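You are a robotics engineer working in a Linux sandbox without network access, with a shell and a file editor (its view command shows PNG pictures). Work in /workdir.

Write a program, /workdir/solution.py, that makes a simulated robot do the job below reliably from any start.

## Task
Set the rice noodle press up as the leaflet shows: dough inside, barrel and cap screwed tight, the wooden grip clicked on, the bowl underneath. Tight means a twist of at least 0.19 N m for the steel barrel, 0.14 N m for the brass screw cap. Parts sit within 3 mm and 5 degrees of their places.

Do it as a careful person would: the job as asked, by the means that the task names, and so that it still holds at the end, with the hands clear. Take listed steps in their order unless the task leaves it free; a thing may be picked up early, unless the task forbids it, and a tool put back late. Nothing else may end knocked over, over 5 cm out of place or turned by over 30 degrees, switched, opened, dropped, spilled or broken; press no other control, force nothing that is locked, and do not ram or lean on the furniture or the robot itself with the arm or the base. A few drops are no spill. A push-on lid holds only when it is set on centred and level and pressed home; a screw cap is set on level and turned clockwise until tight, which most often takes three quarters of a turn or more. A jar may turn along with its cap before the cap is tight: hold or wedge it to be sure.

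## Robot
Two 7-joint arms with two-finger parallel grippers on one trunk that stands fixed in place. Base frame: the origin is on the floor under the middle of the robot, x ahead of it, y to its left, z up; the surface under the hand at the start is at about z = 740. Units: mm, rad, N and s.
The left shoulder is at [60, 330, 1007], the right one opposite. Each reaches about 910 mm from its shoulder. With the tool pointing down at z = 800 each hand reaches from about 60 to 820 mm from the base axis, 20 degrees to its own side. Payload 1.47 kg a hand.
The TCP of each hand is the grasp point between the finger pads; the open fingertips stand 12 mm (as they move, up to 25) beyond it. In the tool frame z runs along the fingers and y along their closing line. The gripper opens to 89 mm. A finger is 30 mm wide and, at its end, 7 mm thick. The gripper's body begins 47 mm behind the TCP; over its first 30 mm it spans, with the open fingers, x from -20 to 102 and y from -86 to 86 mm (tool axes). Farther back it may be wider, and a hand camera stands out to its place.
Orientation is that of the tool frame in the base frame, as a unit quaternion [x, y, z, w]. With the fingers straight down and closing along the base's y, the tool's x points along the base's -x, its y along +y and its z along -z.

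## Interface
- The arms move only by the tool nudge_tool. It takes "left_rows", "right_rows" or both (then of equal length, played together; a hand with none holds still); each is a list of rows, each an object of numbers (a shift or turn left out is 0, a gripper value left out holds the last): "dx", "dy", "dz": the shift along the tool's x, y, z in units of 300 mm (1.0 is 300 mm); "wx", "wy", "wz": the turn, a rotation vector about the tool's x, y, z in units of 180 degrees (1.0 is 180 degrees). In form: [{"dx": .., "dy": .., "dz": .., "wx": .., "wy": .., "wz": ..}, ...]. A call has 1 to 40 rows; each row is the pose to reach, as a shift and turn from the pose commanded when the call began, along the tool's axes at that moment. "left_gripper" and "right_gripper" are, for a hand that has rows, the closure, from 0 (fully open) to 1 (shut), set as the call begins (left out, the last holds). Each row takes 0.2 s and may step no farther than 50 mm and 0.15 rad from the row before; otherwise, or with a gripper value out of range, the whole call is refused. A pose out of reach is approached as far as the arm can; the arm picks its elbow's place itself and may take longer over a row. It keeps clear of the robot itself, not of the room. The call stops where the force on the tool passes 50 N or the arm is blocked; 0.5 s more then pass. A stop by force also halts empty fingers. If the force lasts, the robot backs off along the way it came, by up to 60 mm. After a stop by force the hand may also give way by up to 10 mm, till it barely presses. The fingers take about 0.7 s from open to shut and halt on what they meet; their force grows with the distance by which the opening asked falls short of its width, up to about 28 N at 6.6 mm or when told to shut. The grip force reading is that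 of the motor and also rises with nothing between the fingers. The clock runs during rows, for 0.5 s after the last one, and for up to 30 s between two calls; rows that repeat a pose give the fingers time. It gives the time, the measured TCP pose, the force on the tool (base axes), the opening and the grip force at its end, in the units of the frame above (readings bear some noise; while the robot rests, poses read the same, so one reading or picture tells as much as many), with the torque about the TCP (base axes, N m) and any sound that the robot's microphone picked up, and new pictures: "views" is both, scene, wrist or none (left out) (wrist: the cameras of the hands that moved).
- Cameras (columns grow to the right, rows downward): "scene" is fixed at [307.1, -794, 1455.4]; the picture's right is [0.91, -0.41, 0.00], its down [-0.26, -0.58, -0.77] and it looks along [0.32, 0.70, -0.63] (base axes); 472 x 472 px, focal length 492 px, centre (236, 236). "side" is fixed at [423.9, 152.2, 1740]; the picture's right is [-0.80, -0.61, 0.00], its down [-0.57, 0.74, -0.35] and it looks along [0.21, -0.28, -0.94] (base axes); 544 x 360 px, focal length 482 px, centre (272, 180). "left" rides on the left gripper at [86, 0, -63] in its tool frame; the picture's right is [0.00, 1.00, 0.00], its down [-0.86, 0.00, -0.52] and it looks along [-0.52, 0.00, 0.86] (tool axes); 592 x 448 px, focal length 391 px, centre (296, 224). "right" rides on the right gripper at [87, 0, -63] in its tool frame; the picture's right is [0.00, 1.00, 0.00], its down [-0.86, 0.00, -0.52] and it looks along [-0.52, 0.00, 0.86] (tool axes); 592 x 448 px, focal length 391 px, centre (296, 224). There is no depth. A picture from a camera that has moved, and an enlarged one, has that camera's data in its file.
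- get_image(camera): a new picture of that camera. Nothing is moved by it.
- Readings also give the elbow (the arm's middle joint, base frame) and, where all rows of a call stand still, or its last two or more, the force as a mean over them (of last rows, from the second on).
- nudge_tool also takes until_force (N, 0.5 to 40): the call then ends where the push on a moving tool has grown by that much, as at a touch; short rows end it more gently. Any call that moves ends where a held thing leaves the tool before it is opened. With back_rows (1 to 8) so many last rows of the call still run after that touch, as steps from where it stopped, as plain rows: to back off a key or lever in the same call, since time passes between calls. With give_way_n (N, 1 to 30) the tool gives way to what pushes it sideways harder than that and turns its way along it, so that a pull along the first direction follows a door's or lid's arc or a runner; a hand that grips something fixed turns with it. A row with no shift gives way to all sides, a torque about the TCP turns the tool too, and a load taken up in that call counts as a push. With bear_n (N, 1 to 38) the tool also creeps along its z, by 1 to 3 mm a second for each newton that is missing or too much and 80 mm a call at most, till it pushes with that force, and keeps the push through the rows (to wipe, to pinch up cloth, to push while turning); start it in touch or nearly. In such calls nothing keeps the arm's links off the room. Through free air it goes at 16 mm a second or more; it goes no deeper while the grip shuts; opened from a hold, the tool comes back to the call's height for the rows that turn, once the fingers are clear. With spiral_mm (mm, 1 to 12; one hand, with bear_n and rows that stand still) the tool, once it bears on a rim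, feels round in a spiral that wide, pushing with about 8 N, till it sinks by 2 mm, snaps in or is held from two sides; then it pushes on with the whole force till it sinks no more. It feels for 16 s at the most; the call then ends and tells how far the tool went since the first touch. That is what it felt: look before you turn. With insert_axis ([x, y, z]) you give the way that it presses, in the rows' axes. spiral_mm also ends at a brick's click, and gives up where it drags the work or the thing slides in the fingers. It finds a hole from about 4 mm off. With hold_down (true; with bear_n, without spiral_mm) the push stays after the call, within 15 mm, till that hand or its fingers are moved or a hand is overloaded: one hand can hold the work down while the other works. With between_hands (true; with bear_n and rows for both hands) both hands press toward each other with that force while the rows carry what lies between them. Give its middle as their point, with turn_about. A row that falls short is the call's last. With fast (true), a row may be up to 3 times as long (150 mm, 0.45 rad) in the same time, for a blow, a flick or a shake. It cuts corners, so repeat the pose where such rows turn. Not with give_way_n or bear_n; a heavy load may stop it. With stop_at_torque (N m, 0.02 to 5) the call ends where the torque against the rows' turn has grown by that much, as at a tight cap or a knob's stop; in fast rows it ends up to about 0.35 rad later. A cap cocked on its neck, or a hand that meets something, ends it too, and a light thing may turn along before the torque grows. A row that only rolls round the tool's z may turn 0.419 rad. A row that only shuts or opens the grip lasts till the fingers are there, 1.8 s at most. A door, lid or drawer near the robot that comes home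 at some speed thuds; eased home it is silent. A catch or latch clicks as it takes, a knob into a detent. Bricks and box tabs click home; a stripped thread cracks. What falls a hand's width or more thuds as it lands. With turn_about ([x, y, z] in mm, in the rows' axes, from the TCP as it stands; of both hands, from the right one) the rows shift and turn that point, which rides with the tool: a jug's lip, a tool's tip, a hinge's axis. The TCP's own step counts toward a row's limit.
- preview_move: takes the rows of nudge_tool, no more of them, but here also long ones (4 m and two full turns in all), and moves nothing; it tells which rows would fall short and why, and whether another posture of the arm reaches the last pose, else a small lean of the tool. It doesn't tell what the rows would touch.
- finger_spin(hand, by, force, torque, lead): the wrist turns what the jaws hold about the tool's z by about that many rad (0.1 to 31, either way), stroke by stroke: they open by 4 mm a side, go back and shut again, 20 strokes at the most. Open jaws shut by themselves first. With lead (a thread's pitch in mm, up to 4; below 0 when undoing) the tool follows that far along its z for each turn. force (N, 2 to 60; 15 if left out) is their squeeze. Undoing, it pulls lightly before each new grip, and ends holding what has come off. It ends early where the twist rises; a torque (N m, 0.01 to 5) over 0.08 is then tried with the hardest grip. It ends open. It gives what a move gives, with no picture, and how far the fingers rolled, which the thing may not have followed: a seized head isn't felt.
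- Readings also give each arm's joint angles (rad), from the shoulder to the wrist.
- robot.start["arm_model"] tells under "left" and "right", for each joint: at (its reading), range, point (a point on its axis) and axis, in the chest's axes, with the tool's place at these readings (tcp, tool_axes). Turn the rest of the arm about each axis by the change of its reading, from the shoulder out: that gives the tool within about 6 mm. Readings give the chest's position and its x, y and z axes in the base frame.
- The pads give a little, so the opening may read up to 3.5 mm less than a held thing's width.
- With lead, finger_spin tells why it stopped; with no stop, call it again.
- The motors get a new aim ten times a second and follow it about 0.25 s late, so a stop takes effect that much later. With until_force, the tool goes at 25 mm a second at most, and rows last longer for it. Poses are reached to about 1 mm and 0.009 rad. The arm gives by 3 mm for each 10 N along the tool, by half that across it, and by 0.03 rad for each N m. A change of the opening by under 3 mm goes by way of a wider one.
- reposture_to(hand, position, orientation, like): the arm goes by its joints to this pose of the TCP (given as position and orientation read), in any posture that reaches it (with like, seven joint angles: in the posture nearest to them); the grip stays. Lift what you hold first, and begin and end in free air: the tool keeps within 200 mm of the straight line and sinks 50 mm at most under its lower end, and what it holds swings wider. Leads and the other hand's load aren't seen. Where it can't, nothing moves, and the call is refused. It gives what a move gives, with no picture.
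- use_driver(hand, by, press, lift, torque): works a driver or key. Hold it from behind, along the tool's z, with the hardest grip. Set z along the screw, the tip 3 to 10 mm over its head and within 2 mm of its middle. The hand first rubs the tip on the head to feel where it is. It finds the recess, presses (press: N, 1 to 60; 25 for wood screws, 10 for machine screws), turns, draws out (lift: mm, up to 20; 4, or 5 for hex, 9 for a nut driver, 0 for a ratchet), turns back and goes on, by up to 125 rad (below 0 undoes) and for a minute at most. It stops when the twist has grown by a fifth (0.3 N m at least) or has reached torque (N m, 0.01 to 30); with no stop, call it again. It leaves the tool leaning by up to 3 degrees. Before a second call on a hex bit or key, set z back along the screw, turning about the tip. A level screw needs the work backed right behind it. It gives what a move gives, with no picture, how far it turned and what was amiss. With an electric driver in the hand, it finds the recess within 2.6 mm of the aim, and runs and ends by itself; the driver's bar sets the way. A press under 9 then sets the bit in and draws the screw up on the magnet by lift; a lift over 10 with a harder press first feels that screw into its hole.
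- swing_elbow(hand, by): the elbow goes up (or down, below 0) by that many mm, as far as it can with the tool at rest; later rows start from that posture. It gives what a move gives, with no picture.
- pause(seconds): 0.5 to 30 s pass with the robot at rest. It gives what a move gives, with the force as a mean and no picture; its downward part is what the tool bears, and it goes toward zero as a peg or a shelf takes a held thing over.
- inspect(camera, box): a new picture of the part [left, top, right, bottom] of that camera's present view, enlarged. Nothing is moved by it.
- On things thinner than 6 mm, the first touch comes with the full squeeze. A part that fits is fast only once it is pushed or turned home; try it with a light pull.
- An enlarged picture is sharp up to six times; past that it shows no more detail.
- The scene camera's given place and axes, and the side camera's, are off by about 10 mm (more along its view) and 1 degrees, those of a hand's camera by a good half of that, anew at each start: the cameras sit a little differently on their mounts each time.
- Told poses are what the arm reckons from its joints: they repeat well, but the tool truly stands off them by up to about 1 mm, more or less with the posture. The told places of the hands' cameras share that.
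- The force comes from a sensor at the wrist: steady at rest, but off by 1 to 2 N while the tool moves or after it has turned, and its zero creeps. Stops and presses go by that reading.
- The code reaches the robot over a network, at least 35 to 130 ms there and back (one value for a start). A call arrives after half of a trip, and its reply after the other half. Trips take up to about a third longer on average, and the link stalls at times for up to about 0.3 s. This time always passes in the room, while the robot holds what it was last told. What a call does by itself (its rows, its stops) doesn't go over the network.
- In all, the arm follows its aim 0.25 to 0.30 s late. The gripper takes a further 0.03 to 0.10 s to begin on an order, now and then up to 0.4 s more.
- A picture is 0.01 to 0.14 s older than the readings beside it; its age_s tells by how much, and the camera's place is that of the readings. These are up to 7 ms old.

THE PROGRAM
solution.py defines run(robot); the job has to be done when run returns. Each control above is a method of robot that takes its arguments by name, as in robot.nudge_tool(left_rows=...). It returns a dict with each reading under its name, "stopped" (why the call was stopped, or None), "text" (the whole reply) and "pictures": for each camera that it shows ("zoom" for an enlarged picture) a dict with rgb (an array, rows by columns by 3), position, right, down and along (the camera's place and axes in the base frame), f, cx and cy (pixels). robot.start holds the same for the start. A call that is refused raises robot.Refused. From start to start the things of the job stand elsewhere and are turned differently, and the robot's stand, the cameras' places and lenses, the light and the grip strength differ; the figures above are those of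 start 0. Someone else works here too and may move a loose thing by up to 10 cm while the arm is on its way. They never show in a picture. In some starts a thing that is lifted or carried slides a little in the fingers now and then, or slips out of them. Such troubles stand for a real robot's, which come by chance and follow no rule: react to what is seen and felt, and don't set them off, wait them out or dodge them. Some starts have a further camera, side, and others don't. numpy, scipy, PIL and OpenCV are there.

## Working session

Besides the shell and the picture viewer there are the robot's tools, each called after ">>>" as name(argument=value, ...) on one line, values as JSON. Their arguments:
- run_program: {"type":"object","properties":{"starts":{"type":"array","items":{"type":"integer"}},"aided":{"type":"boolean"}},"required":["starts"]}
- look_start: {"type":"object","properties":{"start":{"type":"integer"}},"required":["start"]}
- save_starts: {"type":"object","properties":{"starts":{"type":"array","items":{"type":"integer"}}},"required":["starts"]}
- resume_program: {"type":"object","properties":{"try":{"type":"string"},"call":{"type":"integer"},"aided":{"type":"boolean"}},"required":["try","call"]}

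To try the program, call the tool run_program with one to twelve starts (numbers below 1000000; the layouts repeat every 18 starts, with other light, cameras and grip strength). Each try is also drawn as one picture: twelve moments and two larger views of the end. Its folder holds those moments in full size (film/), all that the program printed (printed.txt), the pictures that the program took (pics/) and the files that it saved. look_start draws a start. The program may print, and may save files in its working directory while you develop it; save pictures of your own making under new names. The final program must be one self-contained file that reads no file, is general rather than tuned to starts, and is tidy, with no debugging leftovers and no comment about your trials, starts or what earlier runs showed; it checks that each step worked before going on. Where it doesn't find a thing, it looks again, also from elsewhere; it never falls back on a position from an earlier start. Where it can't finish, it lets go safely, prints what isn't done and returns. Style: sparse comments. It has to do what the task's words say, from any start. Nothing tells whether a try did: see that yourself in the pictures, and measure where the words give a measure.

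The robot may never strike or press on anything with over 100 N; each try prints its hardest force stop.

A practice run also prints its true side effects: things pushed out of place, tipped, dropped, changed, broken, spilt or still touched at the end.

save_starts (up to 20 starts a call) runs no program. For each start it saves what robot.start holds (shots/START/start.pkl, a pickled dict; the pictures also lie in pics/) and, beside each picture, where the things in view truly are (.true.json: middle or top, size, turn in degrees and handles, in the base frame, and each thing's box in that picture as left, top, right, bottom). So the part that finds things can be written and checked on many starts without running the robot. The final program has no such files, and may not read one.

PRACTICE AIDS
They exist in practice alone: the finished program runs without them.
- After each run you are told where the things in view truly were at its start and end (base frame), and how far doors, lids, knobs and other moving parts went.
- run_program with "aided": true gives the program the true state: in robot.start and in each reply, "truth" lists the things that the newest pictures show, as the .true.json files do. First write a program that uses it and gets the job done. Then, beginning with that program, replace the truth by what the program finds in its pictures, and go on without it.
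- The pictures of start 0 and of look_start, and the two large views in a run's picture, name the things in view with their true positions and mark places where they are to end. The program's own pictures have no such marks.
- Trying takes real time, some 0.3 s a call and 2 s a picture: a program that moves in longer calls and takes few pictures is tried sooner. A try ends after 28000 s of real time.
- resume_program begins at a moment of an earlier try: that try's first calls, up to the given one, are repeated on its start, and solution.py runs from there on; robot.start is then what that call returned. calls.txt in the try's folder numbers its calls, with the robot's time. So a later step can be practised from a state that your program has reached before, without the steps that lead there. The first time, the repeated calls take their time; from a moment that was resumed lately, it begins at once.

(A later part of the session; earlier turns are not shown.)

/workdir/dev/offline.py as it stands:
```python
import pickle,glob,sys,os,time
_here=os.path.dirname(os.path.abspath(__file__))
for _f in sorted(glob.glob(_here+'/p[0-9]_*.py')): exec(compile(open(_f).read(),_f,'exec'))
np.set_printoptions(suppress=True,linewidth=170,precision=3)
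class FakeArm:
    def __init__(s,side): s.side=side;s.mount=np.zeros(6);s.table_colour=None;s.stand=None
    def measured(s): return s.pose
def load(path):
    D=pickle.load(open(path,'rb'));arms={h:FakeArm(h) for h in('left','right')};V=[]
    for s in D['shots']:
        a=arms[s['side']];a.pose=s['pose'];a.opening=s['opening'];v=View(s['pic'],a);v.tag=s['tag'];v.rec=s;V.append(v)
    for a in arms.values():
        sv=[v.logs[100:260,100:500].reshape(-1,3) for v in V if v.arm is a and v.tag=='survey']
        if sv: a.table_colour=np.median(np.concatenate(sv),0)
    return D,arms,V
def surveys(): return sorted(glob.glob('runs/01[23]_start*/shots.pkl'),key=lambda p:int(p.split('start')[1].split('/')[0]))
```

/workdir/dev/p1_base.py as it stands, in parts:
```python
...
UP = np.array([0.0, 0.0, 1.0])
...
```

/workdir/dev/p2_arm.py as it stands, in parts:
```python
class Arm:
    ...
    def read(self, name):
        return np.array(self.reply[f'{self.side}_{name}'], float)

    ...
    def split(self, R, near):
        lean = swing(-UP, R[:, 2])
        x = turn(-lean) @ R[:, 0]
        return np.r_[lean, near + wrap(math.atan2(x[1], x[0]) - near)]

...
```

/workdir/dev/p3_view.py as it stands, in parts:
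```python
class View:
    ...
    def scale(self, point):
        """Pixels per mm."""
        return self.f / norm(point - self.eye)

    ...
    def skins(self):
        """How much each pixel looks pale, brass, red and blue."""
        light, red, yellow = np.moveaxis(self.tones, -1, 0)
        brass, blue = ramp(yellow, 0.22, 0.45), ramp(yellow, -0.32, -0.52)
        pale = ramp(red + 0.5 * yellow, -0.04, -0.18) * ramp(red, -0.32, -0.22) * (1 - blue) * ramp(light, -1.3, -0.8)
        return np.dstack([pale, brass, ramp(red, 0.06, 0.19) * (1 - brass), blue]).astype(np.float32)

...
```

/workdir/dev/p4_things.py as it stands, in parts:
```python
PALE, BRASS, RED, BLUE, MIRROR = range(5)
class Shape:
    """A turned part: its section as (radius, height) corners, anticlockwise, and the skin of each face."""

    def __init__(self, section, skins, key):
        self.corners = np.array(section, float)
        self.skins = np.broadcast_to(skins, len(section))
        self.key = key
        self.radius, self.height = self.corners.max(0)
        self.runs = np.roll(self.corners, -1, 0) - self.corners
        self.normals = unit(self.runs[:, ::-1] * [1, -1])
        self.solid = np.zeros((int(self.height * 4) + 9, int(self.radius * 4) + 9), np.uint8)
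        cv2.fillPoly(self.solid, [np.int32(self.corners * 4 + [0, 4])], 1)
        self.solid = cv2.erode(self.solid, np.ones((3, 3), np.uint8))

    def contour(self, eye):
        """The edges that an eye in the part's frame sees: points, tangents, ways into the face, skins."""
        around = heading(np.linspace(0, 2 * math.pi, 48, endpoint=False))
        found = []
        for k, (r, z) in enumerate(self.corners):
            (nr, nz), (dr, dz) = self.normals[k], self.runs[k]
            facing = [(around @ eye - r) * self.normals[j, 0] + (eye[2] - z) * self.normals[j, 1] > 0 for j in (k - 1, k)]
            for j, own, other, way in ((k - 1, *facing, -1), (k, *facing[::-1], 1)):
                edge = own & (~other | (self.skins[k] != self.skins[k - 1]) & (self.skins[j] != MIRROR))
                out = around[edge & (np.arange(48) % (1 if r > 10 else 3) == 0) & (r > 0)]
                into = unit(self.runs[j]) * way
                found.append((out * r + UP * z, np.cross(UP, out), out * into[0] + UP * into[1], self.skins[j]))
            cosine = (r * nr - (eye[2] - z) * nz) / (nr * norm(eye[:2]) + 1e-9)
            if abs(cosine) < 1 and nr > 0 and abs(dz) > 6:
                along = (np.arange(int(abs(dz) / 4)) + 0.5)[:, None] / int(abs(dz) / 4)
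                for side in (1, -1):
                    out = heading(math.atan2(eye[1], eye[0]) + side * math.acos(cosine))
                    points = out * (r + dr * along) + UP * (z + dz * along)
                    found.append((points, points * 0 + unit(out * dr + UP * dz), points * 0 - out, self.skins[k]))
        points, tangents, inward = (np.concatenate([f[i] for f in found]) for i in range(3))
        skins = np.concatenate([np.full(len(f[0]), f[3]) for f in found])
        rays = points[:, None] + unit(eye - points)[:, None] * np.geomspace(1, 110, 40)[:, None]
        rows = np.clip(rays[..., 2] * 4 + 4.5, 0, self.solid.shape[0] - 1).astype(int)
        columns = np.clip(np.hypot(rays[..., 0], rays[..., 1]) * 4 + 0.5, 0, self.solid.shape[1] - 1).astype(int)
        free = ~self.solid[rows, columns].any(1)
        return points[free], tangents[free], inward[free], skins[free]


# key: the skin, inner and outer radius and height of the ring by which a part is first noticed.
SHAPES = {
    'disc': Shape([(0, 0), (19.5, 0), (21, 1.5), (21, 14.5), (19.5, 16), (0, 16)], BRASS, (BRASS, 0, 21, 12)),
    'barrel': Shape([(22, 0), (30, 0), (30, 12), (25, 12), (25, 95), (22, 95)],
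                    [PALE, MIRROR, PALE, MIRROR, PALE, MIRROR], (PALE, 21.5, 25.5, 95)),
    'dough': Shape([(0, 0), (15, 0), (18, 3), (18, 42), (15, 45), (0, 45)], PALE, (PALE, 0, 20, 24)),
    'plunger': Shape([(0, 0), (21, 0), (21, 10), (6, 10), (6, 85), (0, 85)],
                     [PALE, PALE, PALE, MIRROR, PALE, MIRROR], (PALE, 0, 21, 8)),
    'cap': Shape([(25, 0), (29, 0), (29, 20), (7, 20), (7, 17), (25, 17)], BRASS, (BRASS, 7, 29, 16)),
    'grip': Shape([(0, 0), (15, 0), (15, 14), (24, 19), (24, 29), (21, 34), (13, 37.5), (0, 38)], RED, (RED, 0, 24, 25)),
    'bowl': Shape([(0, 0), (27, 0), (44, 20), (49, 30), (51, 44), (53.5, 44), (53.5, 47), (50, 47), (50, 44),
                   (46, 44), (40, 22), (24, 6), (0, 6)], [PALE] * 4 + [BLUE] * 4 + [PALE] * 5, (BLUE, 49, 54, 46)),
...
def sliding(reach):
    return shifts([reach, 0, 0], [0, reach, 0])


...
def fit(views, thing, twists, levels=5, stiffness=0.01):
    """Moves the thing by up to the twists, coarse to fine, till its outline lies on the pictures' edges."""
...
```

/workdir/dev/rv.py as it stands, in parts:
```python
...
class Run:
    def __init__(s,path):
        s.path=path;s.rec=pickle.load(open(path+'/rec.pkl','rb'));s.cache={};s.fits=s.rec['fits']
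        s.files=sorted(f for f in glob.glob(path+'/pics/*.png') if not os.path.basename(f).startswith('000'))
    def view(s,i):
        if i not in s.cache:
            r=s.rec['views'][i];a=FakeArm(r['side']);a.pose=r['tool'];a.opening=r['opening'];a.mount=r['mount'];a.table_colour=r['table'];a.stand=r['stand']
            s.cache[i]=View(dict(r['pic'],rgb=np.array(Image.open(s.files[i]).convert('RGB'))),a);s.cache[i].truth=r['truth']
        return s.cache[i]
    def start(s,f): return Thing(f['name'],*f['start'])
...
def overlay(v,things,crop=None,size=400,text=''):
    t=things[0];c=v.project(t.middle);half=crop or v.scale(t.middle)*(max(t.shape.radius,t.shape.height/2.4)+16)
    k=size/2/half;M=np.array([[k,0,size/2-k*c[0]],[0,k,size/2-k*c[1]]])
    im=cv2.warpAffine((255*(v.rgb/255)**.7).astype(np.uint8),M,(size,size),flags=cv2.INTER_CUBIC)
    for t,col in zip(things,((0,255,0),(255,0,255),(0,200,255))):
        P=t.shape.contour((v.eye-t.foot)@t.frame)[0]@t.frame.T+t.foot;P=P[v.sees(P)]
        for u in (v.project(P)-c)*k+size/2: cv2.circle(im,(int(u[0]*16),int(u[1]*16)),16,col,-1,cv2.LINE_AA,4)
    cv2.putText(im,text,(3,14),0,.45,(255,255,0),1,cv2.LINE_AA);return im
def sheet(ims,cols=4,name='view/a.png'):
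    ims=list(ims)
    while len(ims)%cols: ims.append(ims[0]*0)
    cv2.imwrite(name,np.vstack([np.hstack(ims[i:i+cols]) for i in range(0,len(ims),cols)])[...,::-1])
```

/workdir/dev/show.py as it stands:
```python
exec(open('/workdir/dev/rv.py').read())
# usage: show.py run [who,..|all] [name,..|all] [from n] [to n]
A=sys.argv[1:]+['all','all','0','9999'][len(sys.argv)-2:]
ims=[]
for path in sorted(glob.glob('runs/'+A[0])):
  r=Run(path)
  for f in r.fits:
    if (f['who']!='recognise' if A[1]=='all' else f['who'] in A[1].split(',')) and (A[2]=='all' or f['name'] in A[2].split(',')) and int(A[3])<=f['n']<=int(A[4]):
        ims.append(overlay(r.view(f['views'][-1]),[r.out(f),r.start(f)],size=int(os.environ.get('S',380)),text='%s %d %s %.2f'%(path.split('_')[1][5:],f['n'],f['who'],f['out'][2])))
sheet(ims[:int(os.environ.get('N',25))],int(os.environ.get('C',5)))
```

```bash
cd /workdir; f(){ grep -v -e recognise -e '> plan' -e bring $1 | sed 's/the force on the tool changed by as much.*got/touch/; s/stopped in row//' | cut -c1-200; }; f runs/016_start5/log.txt | tail -12; f runs/016_start2/log.txt | tail -32; echo; f runs/016_start1/log.txt | tail -n +9 | grep -e 'fit ' -e stop -e spin | cut -c1-170; grep -h SLID runs/016_*/log.txt
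```

```text
  32   79.0    < plan [L,hold(dough 0.24),-0.35,dough[650.8   1.7 937. ]^0 s0.00]
  32   79.0    > shift_aside plunger
  32   79.0      < plan [L,hold(plunger 0.20),0.00,plunger[500.  40. 740.]^0 s0.00]
  32   79.0      > pick L hold(plunger 0.20) 0.00
  34   88.0        fit pick plunger s=0.76 foot [711.1  20.9 740. ] d [-0.9  0.9  0. ] da 0.000 lean 0.0 | err [0.1 1.9 0.5] prior [1.  1.  0.5] tilt 0
  39   94.4        fit pick plunger s=0.64 foot [710.5  20.8 740. ] d [-0.6 -0.2  0. ] da 0.000 lean 0.0 | err [-0.5  1.8  0.5] prior [0.1 1.9 0.5] tilt 0
  40   95.9      < pick True
  40   95.9      > set_down L plunger[500.  40. 740.]^0 s0.00
  41   98.1          stop:  8 (left hand): the held thing left the tool; the commanded pose is now the measured one  [670.6, 25.6, 925.4] [-0.1, 0.4, 0.2] 0.0
  41   98.1      ! set_down the left arm did not get there ( 8 (left hand): the held thing left the tool; the commanded pose is now the measured one)
  41   98.1    ! shift_aside the left arm did not get there ( 8 (left hand): the held thing left the tool; the commanded pose is now the measured one)
  41   98.1  ! clear_the_way the left arm did not get there ( 8 (left hand): the held thing left the tool; the commanded pose is now the measured one)
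  72  153.4      fit pick barrel s=0.76 foot [690.6 334.3 740. ] d [0.6 1.1 0. ] da 0.000 lean 0.0 | err [-0.4  0.3  0.5] prior [-1.  -0.8  0.5] tilt 0
  78  160.9      fit pick barrel s=0.70 foot [690.9 334.9 740. ] d [0.2 0.5 0. ] da 0.000 lean 0.0 | err [-0.1  0.9  0.5] prior [-0.4  0.3  0.5] tilt 0
  79  162.7    < pick True
  79  162.7    > insert L
  81  166.9      fit regauge barrel s=0.52 foot [647.5   0.3 853.2] d [-0.7  0.4 -3.3] da 0.012 lean 0.7 | err [-2.   0.6 -4.3] prior [-0.8 -0.1 -1. ] tilt 0
  83  171.8      stop:  14 (left hand): touch  [646.1, 1.9, 914.7] [0.3, 0.0, -2.1] 49.6
  84  171.8      fit regauge barrel s=0.54 foot [648.7  -0.  832.6] d [-0.7  0.4  1.4] da 0.022 lean 1.1 | err [-0.4 -0.3  1. ] prior [-0.6 -0.2 -0.4] tilt 0
  84  171.8    > let_go L
  85  173.1    > screw barrel L
  87  243.3      spin ['fingers rolled: 12.479', 'strokes: 8', 'stopped: the twist at the wrist rose to the torque asked for']
  88  244.4    < screw .
  88  244.4    > confirm barrel
  90  246.3      fit confirm barrel s=0.81 foot [649.1  -0.3 823. ] d [ 0.  0. -3.] da 0.000 lean 0.0 | err [-0.9 -0.3 -2.5] prior [-0.9 -0.3  0.5] tilt 0
  90  246.3    < confirm barrel[649.1  -0.3 823. ]^0 s0.81
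  90  246.3  > fit_part dough
  90  246.3    > search dough [640.8 141.  758. ]
  96  260.0    > shift_aside dough
  96  260.0      < plan [L,hold(dough 0.80),1.57,dough[500. 120. 740.]^0 s0.00]
  96  260.0      > pick L hold(dough 0.80) 1.57
  98  267.4        fit pick dough s=0.82 foot [642.  120.7 758. ] d [0.  0.6 0. ] da 0.000 lean 90.0 | err [-1.5  1.1  0. ] prior [-1.5  0.5  0. ] tilt 90
 102  272.1        fit pick dough s=0.30 foot [642.3 118.4 758. ] d [ 0.4 -2.2  0. ] da 0.000 lean 90.0 | err [-1.2 -1.1  0. ] prior [-1.5  1.1  0. ] tilt 90
 103  273.6      < pick True
 103  273.6      > set_down L dough[500. 120. 740.]^0 s0.00
 105  280.1        fit regauge dough s=0.88 foot [500.7 119.5 758.4] d [ 0.7 -0.4 -1.2] da 0.037 lean 2.0 | err [-1.6  1.1 -0.1] prior [-3.   1.9  1.1] tilt 179
 105  280.1        SLID [ 3.  -1.9 -1.1] 179
 107  284.0        stop:  11 (left hand): touch  [482.0, 130.1, 774.1] [-0.1, 0.1, -0.1] 35.1
 107  284.0        > let_go L
 110  287.0        fit set_down dough s=1.00 foot [499.4 120.9 740. ] d [-0.9  1.6  0. ] da 0.000 lean 0.0 | err [-0.6  1.9  0.5] prior [0.4 0.3 0.5] tilt 180
 110  287.0    < plan [R,hold(dough 0.16),0.87,dough[649.1  -0.3 937. ]^0 s0.00]
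 110  287.0    > pick R hold(dough 0.16) 0.87
 113  298.9    ! pick the right arm did not get there (None)
 113  298.9  ! fit_part the right arm did not get there (None)

  34   85.6      fit pick disc s=0.97 foot [601.4 243.4 740. ] d [-0.6  0.   0. ] da 0.000 lean 0.0 | err [-0.6  1.4  0. ] prior [0.  1.4 0. ] tilt 0
  38   89.6      fit pick disc s=0.99 foot [601.2 243.6 740. ] d [-0.2  0.2  0. ] da 0.000 lean 0.0 | err [-0.8  1.6  0. ] prior [-0.6  1.4  0. ] tilt 0
  41   95.2      fit regauge disc s=0.83 foot [649.2   2.3 847. ] d [-1.6  0.9 -1.3] da 0.056 lean 3.4 | err [-1.4  1.1 -2. ] prior [-0.2  0.4 -0.6] tilt 0
  46  101.2      fit regauge disc s=0.67 foot [652.6  -0.1 832.3] d [ 2.5 -1.4  2.9] da 0.009 lean 0.7 | err [ 1.7 -1.2  3.3] prior [-0.9  0.3  0.5] tilt 0
  49  103.8      fit confirm disc s=0.52 foot [650.2   1.  827.5] d [0.  0.  2.5] da 0.000 lean 0.0 | err [-0.8 -0.   2.5] prior [-0.8 -0.   0. ] tilt 0
  51  106.6      fit pick barrel s=0.73 foot [714.2  20.6 740. ] d [0.5 0.2 0. ] da 0.000 lean 0.0 | err [0.2 0.6 0.5] prior [-0.3  0.4  0.5] tilt 0
  57  113.8      fit pick barrel s=0.74 foot [714.2  21.2 740. ] d [0.  0.7 0. ] da 0.000 lean 0.0 | err [0.2 1.2 0.5] prior [0.2 0.6 0.5] tilt 0
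  60  118.9      fit regauge barrel s=0.57 foot [649.8   0.7 854.9] d [-0.3  0.2 -2.2] da 0.022 lean 1.1 | err [-1.1  1.1 -2.6] prior [ 0.1  0.4 -0.3] tilt 1
  62  123.8      stop:  15 (left hand): touch  [647.1, 1.8, 916.7] [1.9, -2.8, -1.7] 49.7
  63  123.8      fit regauge barrel s=0.60 foot [649.1   0.9 829.2] d [-1.1  0.6 -2.8] da 0.006 lean 0.4 | err [-1.2  1.  -2.3] prior [0.2 0.2 0.5] tilt 0
  66  186.6      spin ['fingers rolled: 12.531', 'strokes: 7', 'stopped: the twist at the wrist rose to the torque asked for']
  69  189.4      fit confirm barrel s=0.84 foot [650.2   1.  825.2] d [ 0.   0.  -0.8] da 0.000 lean 0.0 | err [ 0.2  1.  -0.2] prior [0.2 1.  0.5] tilt 0
  77  202.9      fit pick dough s=0.97 foot [729.4 235.2 745. ] d [-0.6  0.3  0. ] da 0.000 lean 0.0 | err [-0.6  1.2  0.5] prior [0.  0.9 0.5] tilt 0
  81  207.1      fit pick dough s=0.89 foot [729.3 235.2 745. ] d [-0.1 -0.1  0. ] da 0.000 lean 0.0 | err [-0.7  1.2  0.5] prior [-0.6  1.2  0.5] tilt 0
  84  211.9      fit regauge dough s=0.67 foot [651.3   0.9 936.9] d [ 0.4 -0.2 -0.2] da 0.062 lean 3.7 | err [-0.9  0.7 -0.6] prior [-0.1  0.2 -0.4] tilt 1
  89  220.2      fit regauge dough s=0.44 foot [650.8   0.7 895.9] d [ 0.3 -0.2 -0.4] da 0.056 lean 3.3 | err [-1.3  1.3 -0.7] prior [-0.6  0.9 -0.2] tilt 1
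  92  222.2      fit confirm dough s=0.07 foot [650.2   1.  840. ] d [ 0.  0. -1.] da 0.000 lean 0.0 | err [-0.8  1.  -0.5] prior [-0.8  1.   0.5] tilt 0
  96  232.8      fit pick plunger s=0.69 foot [ 552.4 -176.9  740. ] d [ 0.3 -0.8  0. ] da 0.000 lean 0.0 | err [-1.6 -0.9  0.5] prior [-1.9 -0.1  0.5] tilt 0
 100  237.8      fit pick plunger s=0.64 foot [ 551.9 -177.1  740. ] d [-0.6 -0.2  0. ] da 0.000 lean 0.0 | err [-2.1 -1.1  0.5] prior [-1.6 -0.9  0.5] tilt 0
 103  242.6      fit regauge plunger s=0.46 foot [650.6  -0.7 937.5] d [0.9 0.6 0.7] da 0.016 lean 1.1 | err [ 0.3 -1.2 -0. ] prior [-1.2 -2.  -0.7] tilt 0
 106  248.1      stop:  13 (right hand): touch  [645.5, -3.9, 990.9] [0.6, 0.4, -1.1] 12.1
 107  248.1      fit regauge plunger s=0.22 foot [650.3  -1.3 916.4] d [ 0.1  0.  -0.4] da 0.012 lean 1.0 | err [-0.1 -1.8 -1.1] prior [-0.6 -2.1 -0.7] tilt 0
 109  249.4      fit regauge plunger s=0.48 foot [651.2  -0.6 939. ] d [1.  0.6 1.6] da 0.025 lean 1.6 | err [ 1.1 -0.9  1.5] prior [-0.8 -2.  -0.1] tilt 0
 111  253.9      stop:  13 (right hand): touch  [645.2, -3.3, 991.0] [-0.2, -0.3, -0.6] 12.1
 112  253.9      fit regauge plunger s=0.21 foot [649.7  -0.8 915.7] d [-0.2 -0.1 -1.2] da 0.006 lean 0.6 | err [-0.9 -1.5 -1.8] prior [-0.9 -1.5 -0.6] tilt 0
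 114  255.3      fit regauge plunger s=0.46 foot [651.   -0.1 939.7] d [1.2 0.7 2.8] da 0.012 lean 0.5 | err [-0.4 -1.2  2.2] prior [-1.1 -1.6 -0.6] tilt 0
 117  262.7      fit regauge plunger s=0.37 foot [645.7  -3.3 883.9] d [-4.2 -2.4 -1.6] da 0.056 lean 3.3 | err [-3.2 -3.1 -1.6] prior [-1.1 -1.9 -0. ] tilt 0
 120  265.7      fit confirm plunger s=0.25 foot [650.   -0.9 883. ] d [ 0.  0. -3.] da 0.000 lean 0.0 | err [-1.  -1.9 -2.5] prior [-1.  -1.9  0.5] tilt 0
 122  269.6      fit pick cap s=0.82 foot [ 633.1 -171.1  740. ] d [-1.6 -1.1  0. ] da 0.000 lean 0.0 | err [-1.9 -1.1  0. ] prior [-0.4  0.   0. ] tilt 0
 126  273.8      fit pick cap s=0.82 foot [ 633.1 -171.3  740. ] d [ 0.  -0.2  0. ] da 0.000 lean 0.0 | err [-1.9 -1.3  0. ] prior [-1.9 -1.1  0. ] tilt 0
 129  279.6      fit regauge cap s=0.84 foot [649.   -1.8 986. ] d [-1.  -0.6 -1.2] da 0.031 lean 1.6 | err [-1.7 -1.6 -1. ] prior [-1.  -1.2  0.2] tilt 0
 131  289.0      stop:  38 (right hand): touch  [644.9, -4.1, 941.3] [0.4, -0.4, 0.3] 56.9
 132  289.0      fit regauge cap s=0.64 foot [648.6  -2.  913.8] d [-1.3 -0.7 -1.3] da 0.025 lean 1.2 | err [-1.2 -1.9 -1.2] prior [-0.1 -1.3  0.1] tilt 0
 136  351.4      spin ['fingers rolled: 12.619', 'strokes: 7', 'stopped: the twist at the wrist rose to the torque asked for']
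 139  355.1      fit confirm cap s=0.48 foot [650.   -0.9 908.8] d [ 0.   0.  -0.2] da 0.000 lean 0.0 | err [ 0.  -0.9 -0.2] prior [ 0.  -0.9  0. ] tilt 0
 141  358.5      fit pick grip s=1.00 foot [756.9 -82.3 740. ] d [-1.1 -1.6  0. ] da 0.000 lean 0.0 | err [-1.1 -1.3  0. ] prior [0.  0.2 0. ] tilt 0
 147  365.0      fit pick grip s=0.98 foot [756.5 -82.3 740. ] d [-0.4  0.   0. ] da 0.000 lean 0.0 | err [-1.5 -1.3  0. ] prior [-1.1 -1.3  0. ] tilt 0
 150  370.4      fit regauge grip s=0.94 foot [649.6  -0.7 986.5] d [-0.1 -0.  -0.6] da 0.012 lean 0.6 | err [-0.6 -1.8 -0.5] prior [-0.3 -1.6  0.1] tilt 0
 152  375.6      stop:  16 (right hand): touch snap [644.7, -4.1, 997.9] [-0.6, -0.3, -0.4] 47.5
 154  377.5      fit regauge grip s=0.90 foot [653.9   1.2 961.4] d [3.4 2.  1.8] da 0.112 lean 6.9 | err [ 0.9 -0.9  2.2] prior [-0.6 -1.8  0.6] tilt 0
 157  380.7      fit confirm grip s=1.00 foot [650.   -0.9 960. ] d [0. 0. 1.] da 0.000 lean 0.0 | err [-1.  -1.9  1. ] prior [-1.  -1.9  0. ] tilt 0
 159  385.9      fit pick bowl s=0.80 foot [ 577.1 -435.7  740. ] d [-0.9  0.3  0. ] da 0.000 lean 0.0 | err [-1.9 -0.7  0.5] prior [-1.  -1.   0.5] tilt 0
 165  392.2      fit pick bowl s=0.48 foot [ 576.7 -435.8  740. ] d [-0.4 -0.1  0. ] da 0.000 lean 0.0 | err [-2.3 -0.8  0.5] prior [-1.9 -0.7  0.5] tilt 0
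 169  402.4      stop:  9 (right hand): touch  [488.6, 39.2, 798.0] [0.3, -0.3, -0.3] 5.9
 172  405.1      fit set_down bowl s=0.87 foot [519.    0.2 740. ] d [-1.6  1.2  0. ] da 0.000 lean 0.0 | err [-0.  -1.8  0.5] prior [ 1.6 -3.   0.5] tilt 0
 178  418.7      fit slide_bowl bowl s=0.99 foot [589.9  -0.5 740. ] d [-0.1  0.2  0. ] da 0.000 lean 0.0 | err [-0.1 -1.5  0.5] prior [ 0.  -1.8  0.5] tilt 0
 183  425.9      fit slide_bowl bowl s=0.89 foot [638.4  -0.4 740. ] d [0.4 0.5 0. ] da 0.000 lean 0.0 | err [-0.6 -1.4  0.5] prior [-1.  -1.9  0.5] tilt 0
 187  430.4      fit slide_bowl bowl s=0.95 foot [646.8  -1.7 740. ] d [-0.2 -0.7  0. ] da 0.000 lean 0.0 | err [-0.2 -1.7  0.5] prior [ 0.  -0.9  0.5] tilt 0
 191  434.6      fit slide_bowl bowl s=0.95 foot [650.1  -0.5 740. ] d [0.1 0.4 0. ] da 0.000 lean 0.0 | err [ 0.1 -1.5  0.5] prior [ 0.  -1.9  0.5] tilt 0
 193  437.0      fit slide_bowl bowl s=0.00 foot [650.1  -0.5 740. ] d [0. 0. 0.] da 0.000 lean 0.0 | err [ 0.1 -1.5  0.5] prior [ 0.1 -1.5  0.5] tilt 0
 105  280.1        SLID [ 3.  -1.9 -1.1] 179
```

```bash
cd /workdir; python3 - <<'E'
import pickle
R=pickle.load(open('runs/016_start2/rec.pkl','rb'))
for c in R['calls'][111:113]: print(c[:3]); print('\n'.join(l for l in c[3].split('\n') if not l.startswith('left') and 'chest' not in l))
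for c in R['calls'][:111]:
    l=[x for x in c[3].split('\n') if x.startswith('right_joint') or x.startswith('right_position')]
    if 'right_gripper' in c[2] and l: print(c[0],l)
R=pickle.load(open('runs/016_start5/rec.pkl','rb'))
for c in R['calls'][40:41]: print(c[:3]); print('\n'.join(l for l in c[3].split('\n') if not l.startswith('right') and 'chest' not in l))
E
C=6 S=320 N=42 python3 dev/show.py 016_start1
```

```text
(112, 'nudge_tool', {'right_gripper': 0.4250281848928974})
t: 297.4
right_position: [465.5, 12.6, 893.0]
right_orientation: [0.943, 0.325, 0.07, -0.023]
right_ft_force: [-0.2, 0.4, -0.1]
right_wrist_torque: [-0.09, -0.07, -0.04]
right_opening: 50.7
right_gripper_force: 0.1
right_joint angles: [1.293, 0.955, -1.185, 1.367, -2.185, -1.26, 2.576]
right_elbow: [175.0, -102.0, 1160.0]
right joints allow a turn about the tool's z of: [0.524, -6.109]
(113, 'nudge_tool', {'right_gripper': 0.4250281848928974})
t: 298.9
right_position: [490.6, 94.6, 865.4]
right_orientation: [0.912, 0.401, 0.074, -0.029]
right_ft_force: [-0.1, 0.3, -0.6]
right_wrist_torque: [-0.06, -0.08, -0.04]
right_opening: 50.7
right_gripper_force: 0.1
right_joint angles: [0.939, 1.295, -1.101, 0.463, -2.066, -1.466, 2.841]
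right_elbow: [268.0, -124.9, 1064.0]
right hand out of reach, approached as far as the arm can: row 4 (row 4: the arm is stretched; short by 23.0 mm and 0.035 rad)
right joints allow a turn about the tool's z of: [0.175, -5.934]
3 ['right_position: [349.1, -397.2, 1070.5]', 'right_joint angles: [0.44, -0.859, -0.421, 2.396, -0.38, 1.424, -0.421]']
4 ['right_position: [321.1, -480.4, 1080.1]', 'right_joint angles: [0.113, -0.881, -0.421, 2.396, -0.344, 1.384, 0.129]']
10 ['right_position: [619.3, -340.4, 1121.1]', 'right_joint angles: [0.445, -0.138, -0.438, 1.946, -0.08, 0.778, 0.033]']
12 ['right_position: [618.5, -109.2, 1121.2]', 'right_joint angles: [0.588, 0.044, -0.148, 1.744, -0.281, 0.873, 0.571]']
14 ['right_position: [618.3, 10.2, 957.1]', 'right_joint angles: [0.459, 0.581, 0.129, 1.297, -0.086, 1.171, -1.613]']
16 ['right_position: [645.7, 13.6, 959.5]', 'right_joint angles: [0.557, 0.691, -0.042, 1.108, 0.026, 1.241, -0.59]']
18 ['right_position: [661.1, -13.8, 959.7]', 'right_joint angles: [0.621, 0.705, -0.23, 1.1, 0.159, 1.253, 0.503]']
20 ['right_position: [644.1, -36.4, 956.9]', 'right_joint angles: [0.773, 0.62, -0.456, 1.29, 0.291, 1.196, 1.504]']
22 ['right_position: [325.3, -472.3, 1079.1]', 'right_joint angles: [0.562, -1.068, -0.6, 2.367, -0.606, 1.555, 0.459]']
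23 ['right_position: [320.3, -479.4, 1080.1]', 'right_joint angles: [0.552, -1.087, -0.6, 2.368, -0.621, 1.567, 0.429]']
35 ['right_position: [822.2, -317.5, 917.4]', 'right_joint angles: [2.414, -1.014, -2.133, 1.428, -0.988, 0.485, 0.213]']
36 ['right_position: [901.3, -292.5, 821.7]', 'right_joint angles: [2.71, -1.424, -2.166, 0.901, -1.023, 0.417, -0.047]']
43 ['right_position: [901.6, -291.8, 772.6]', 'right_joint angles: [2.752, -1.531, -2.173, 0.813, -1.03, 0.375, -0.091]']
48 ['right_position: [485.7, -7.6, 772.4]', 'right_joint angles: [2.672, -0.789, -2.082, 2.314, -2.449, 0.634, 1.986]']
51 ['right_position: [322.8, -470.4, 1079.4]', 'right_joint angles: [1.609, 0.393, -2.468, 1.991, -2.756, -1.307, 2.478]']
52 ['right_position: [319.7, -479.5, 1080.0]', 'right_joint angles: [1.583, 0.382, -2.452, 1.977, -2.779, -1.307, 2.489]']
(41, 'nudge_tool', {})
t: 98.1
left_position: [670.6, 25.6, 925.4]
left_orientation: [0.994, -0.047, 0.101, 0.006]
left_ft_force: [-0.1, 0.4, 0.2]
left_wrist_torque: [-0.05, -0.02, 0.0]
left_opening: 0.0
left_gripper_force: 22.6
left_joint angles: [0.452, 0.634, 0.047, 1.328, -0.122, 0.997, 0.449]
left_elbow: [252.8, 234.0, 1212.1]
left joints allow a turn about the tool's z of: [3.84, -2.793]
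stopped in row 8 (left hand): the held thing left the tool; the commanded pose is now the measured one
```

View /workdir/view/a.png

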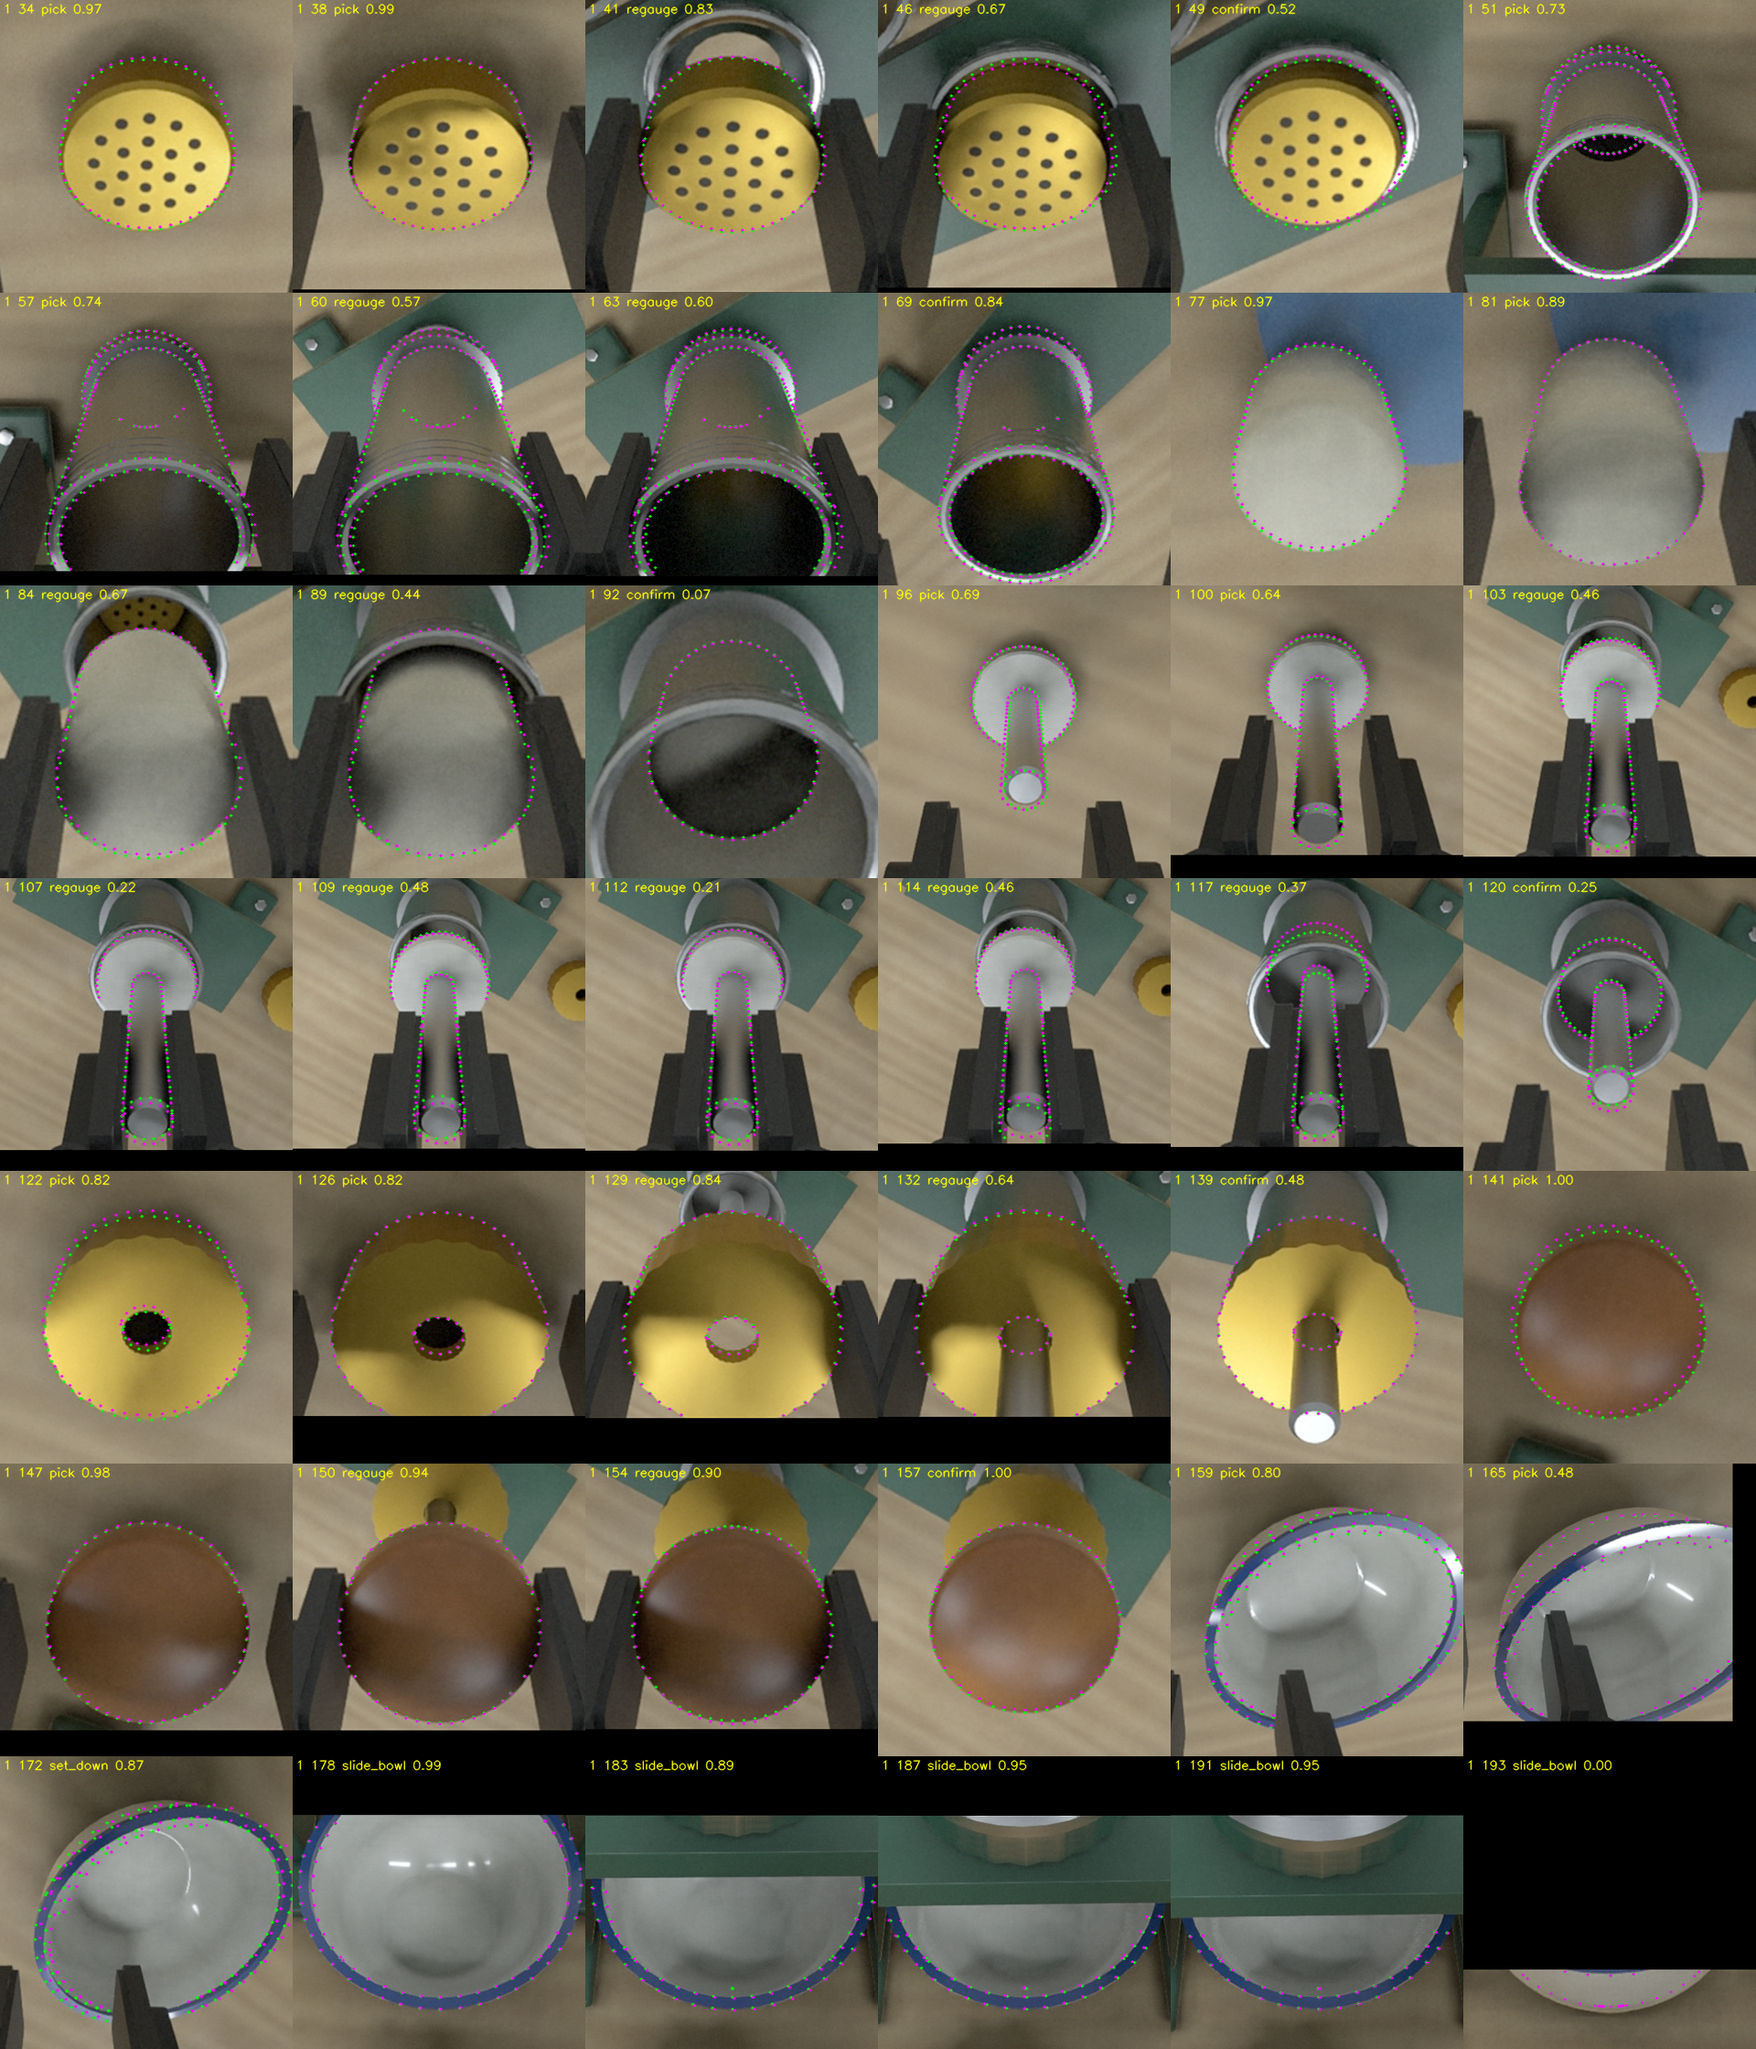

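```bash
cd /workdir; python3 - <<'E'
s=open('dev/p4_things.py').read()
s=s.replace("""                edge = own & (~other | (self.skins[k] != self.skins[k - 1]) & (self.skins[j] != MIRROR))
""","""                marked = self.skins[k] != self.skins[k - 1] and self.skins[j] != MIRROR
                edge = own & (~other | marked)
""")
s=s.replace("""            cosine = (r * nr""","""            if k in self.creases:
                out = around[facing[0] & facing[1]]
                found.append((out * r + UP * z, np.cross(UP, out), -out, MIRROR))
            cosine = (r * nr""")
s=s.replace("def __init__(self, section, skins, key):","def __init__(self, section, skins, key, creases=()):").replace("        self.key = key\n","        self.key, self.creases = key, creases\n")
old=s[s.index("SHAPES = {"):s.index("    'bowl': Shape")]
new='''SHAPES = {
    'disc': Shape([(0, 0), (19, 0), (21, 2), (21, 14), (19, 16), (0, 16)], BRASS, (BRASS, 0, 21, 12), (3, 4)),
    'barrel': Shape([(22, 0), (29.5, 0), (29.5, 10), (28.5, 12), (25, 13), (25, 94), (24, 95), (23, 95), (22, 94)],
                    [PALE, MIRROR, MIRROR, PALE, MIRROR, PALE, PALE, PALE, MIRROR], (PALE, 21.5, 25.5, 95)),
    'dough': Shape([(0, 0), (14, 0), (17, 1.5), (18, 5), (18, 40), (17, 43.5), (14, 45), (0, 45)], PALE, (PALE, 0, 20, 24)),
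    'plunger': Shape([(0, 0), (19, 0), (21, 2), (21, 9), (20, 10), (6, 10), (6, 83.5), (4.5, 85), (0, 85)],
                     [PALE] * 5 + [MIRROR, PALE, PALE, MIRROR], (PALE, 0, 21, 8)),
    'cap': Shape([(25, 0), (29, 0), (29, 20), (7, 20), (7, 16), (25, 16)], BRASS, (BRASS, 7, 29, 16), (2, 3)),
    'grip': Shape([(0, 0), (15, 0), (15, 14), (24, 19), (24, 29), (21, 34), (13, 37.5), (0, 38)], RED, (RED, 0, 24, 25)),
'''
s=s.replace(old,new).replace("np.geomspace(1, 110, 40)","np.r_[np.geomspace(1, 12, 12), 15:110:2.5]")
open('dev/p4_things.py','w').write(s)
E
cat > /tmp/t7.py <<'E'
exec(open('dev/rv.py').read())
ims=[]
for run,name,k in [(3,'disc',1),(3,'barrel',1),(0,'barrel',1),(3,'plunger',1),(0,'grip',1),(1,'dough',1)]:
    r=Run('runs/016_start%d'%run);f=[f for f in r.fits if f['who']=='pick' and f['name']==name][k]
    v=r.view(f['views'][0]);t=fit([v],r.start(f),sliding(3));ims.append(overlay(v,[t],size=640,crop=v.scale(t.middle)*{'barrel':46,'plunger':42}.get(name,30)))
sheet(ims,3)
E
python3 /tmp/t7.py
```

```text
(no output)
```

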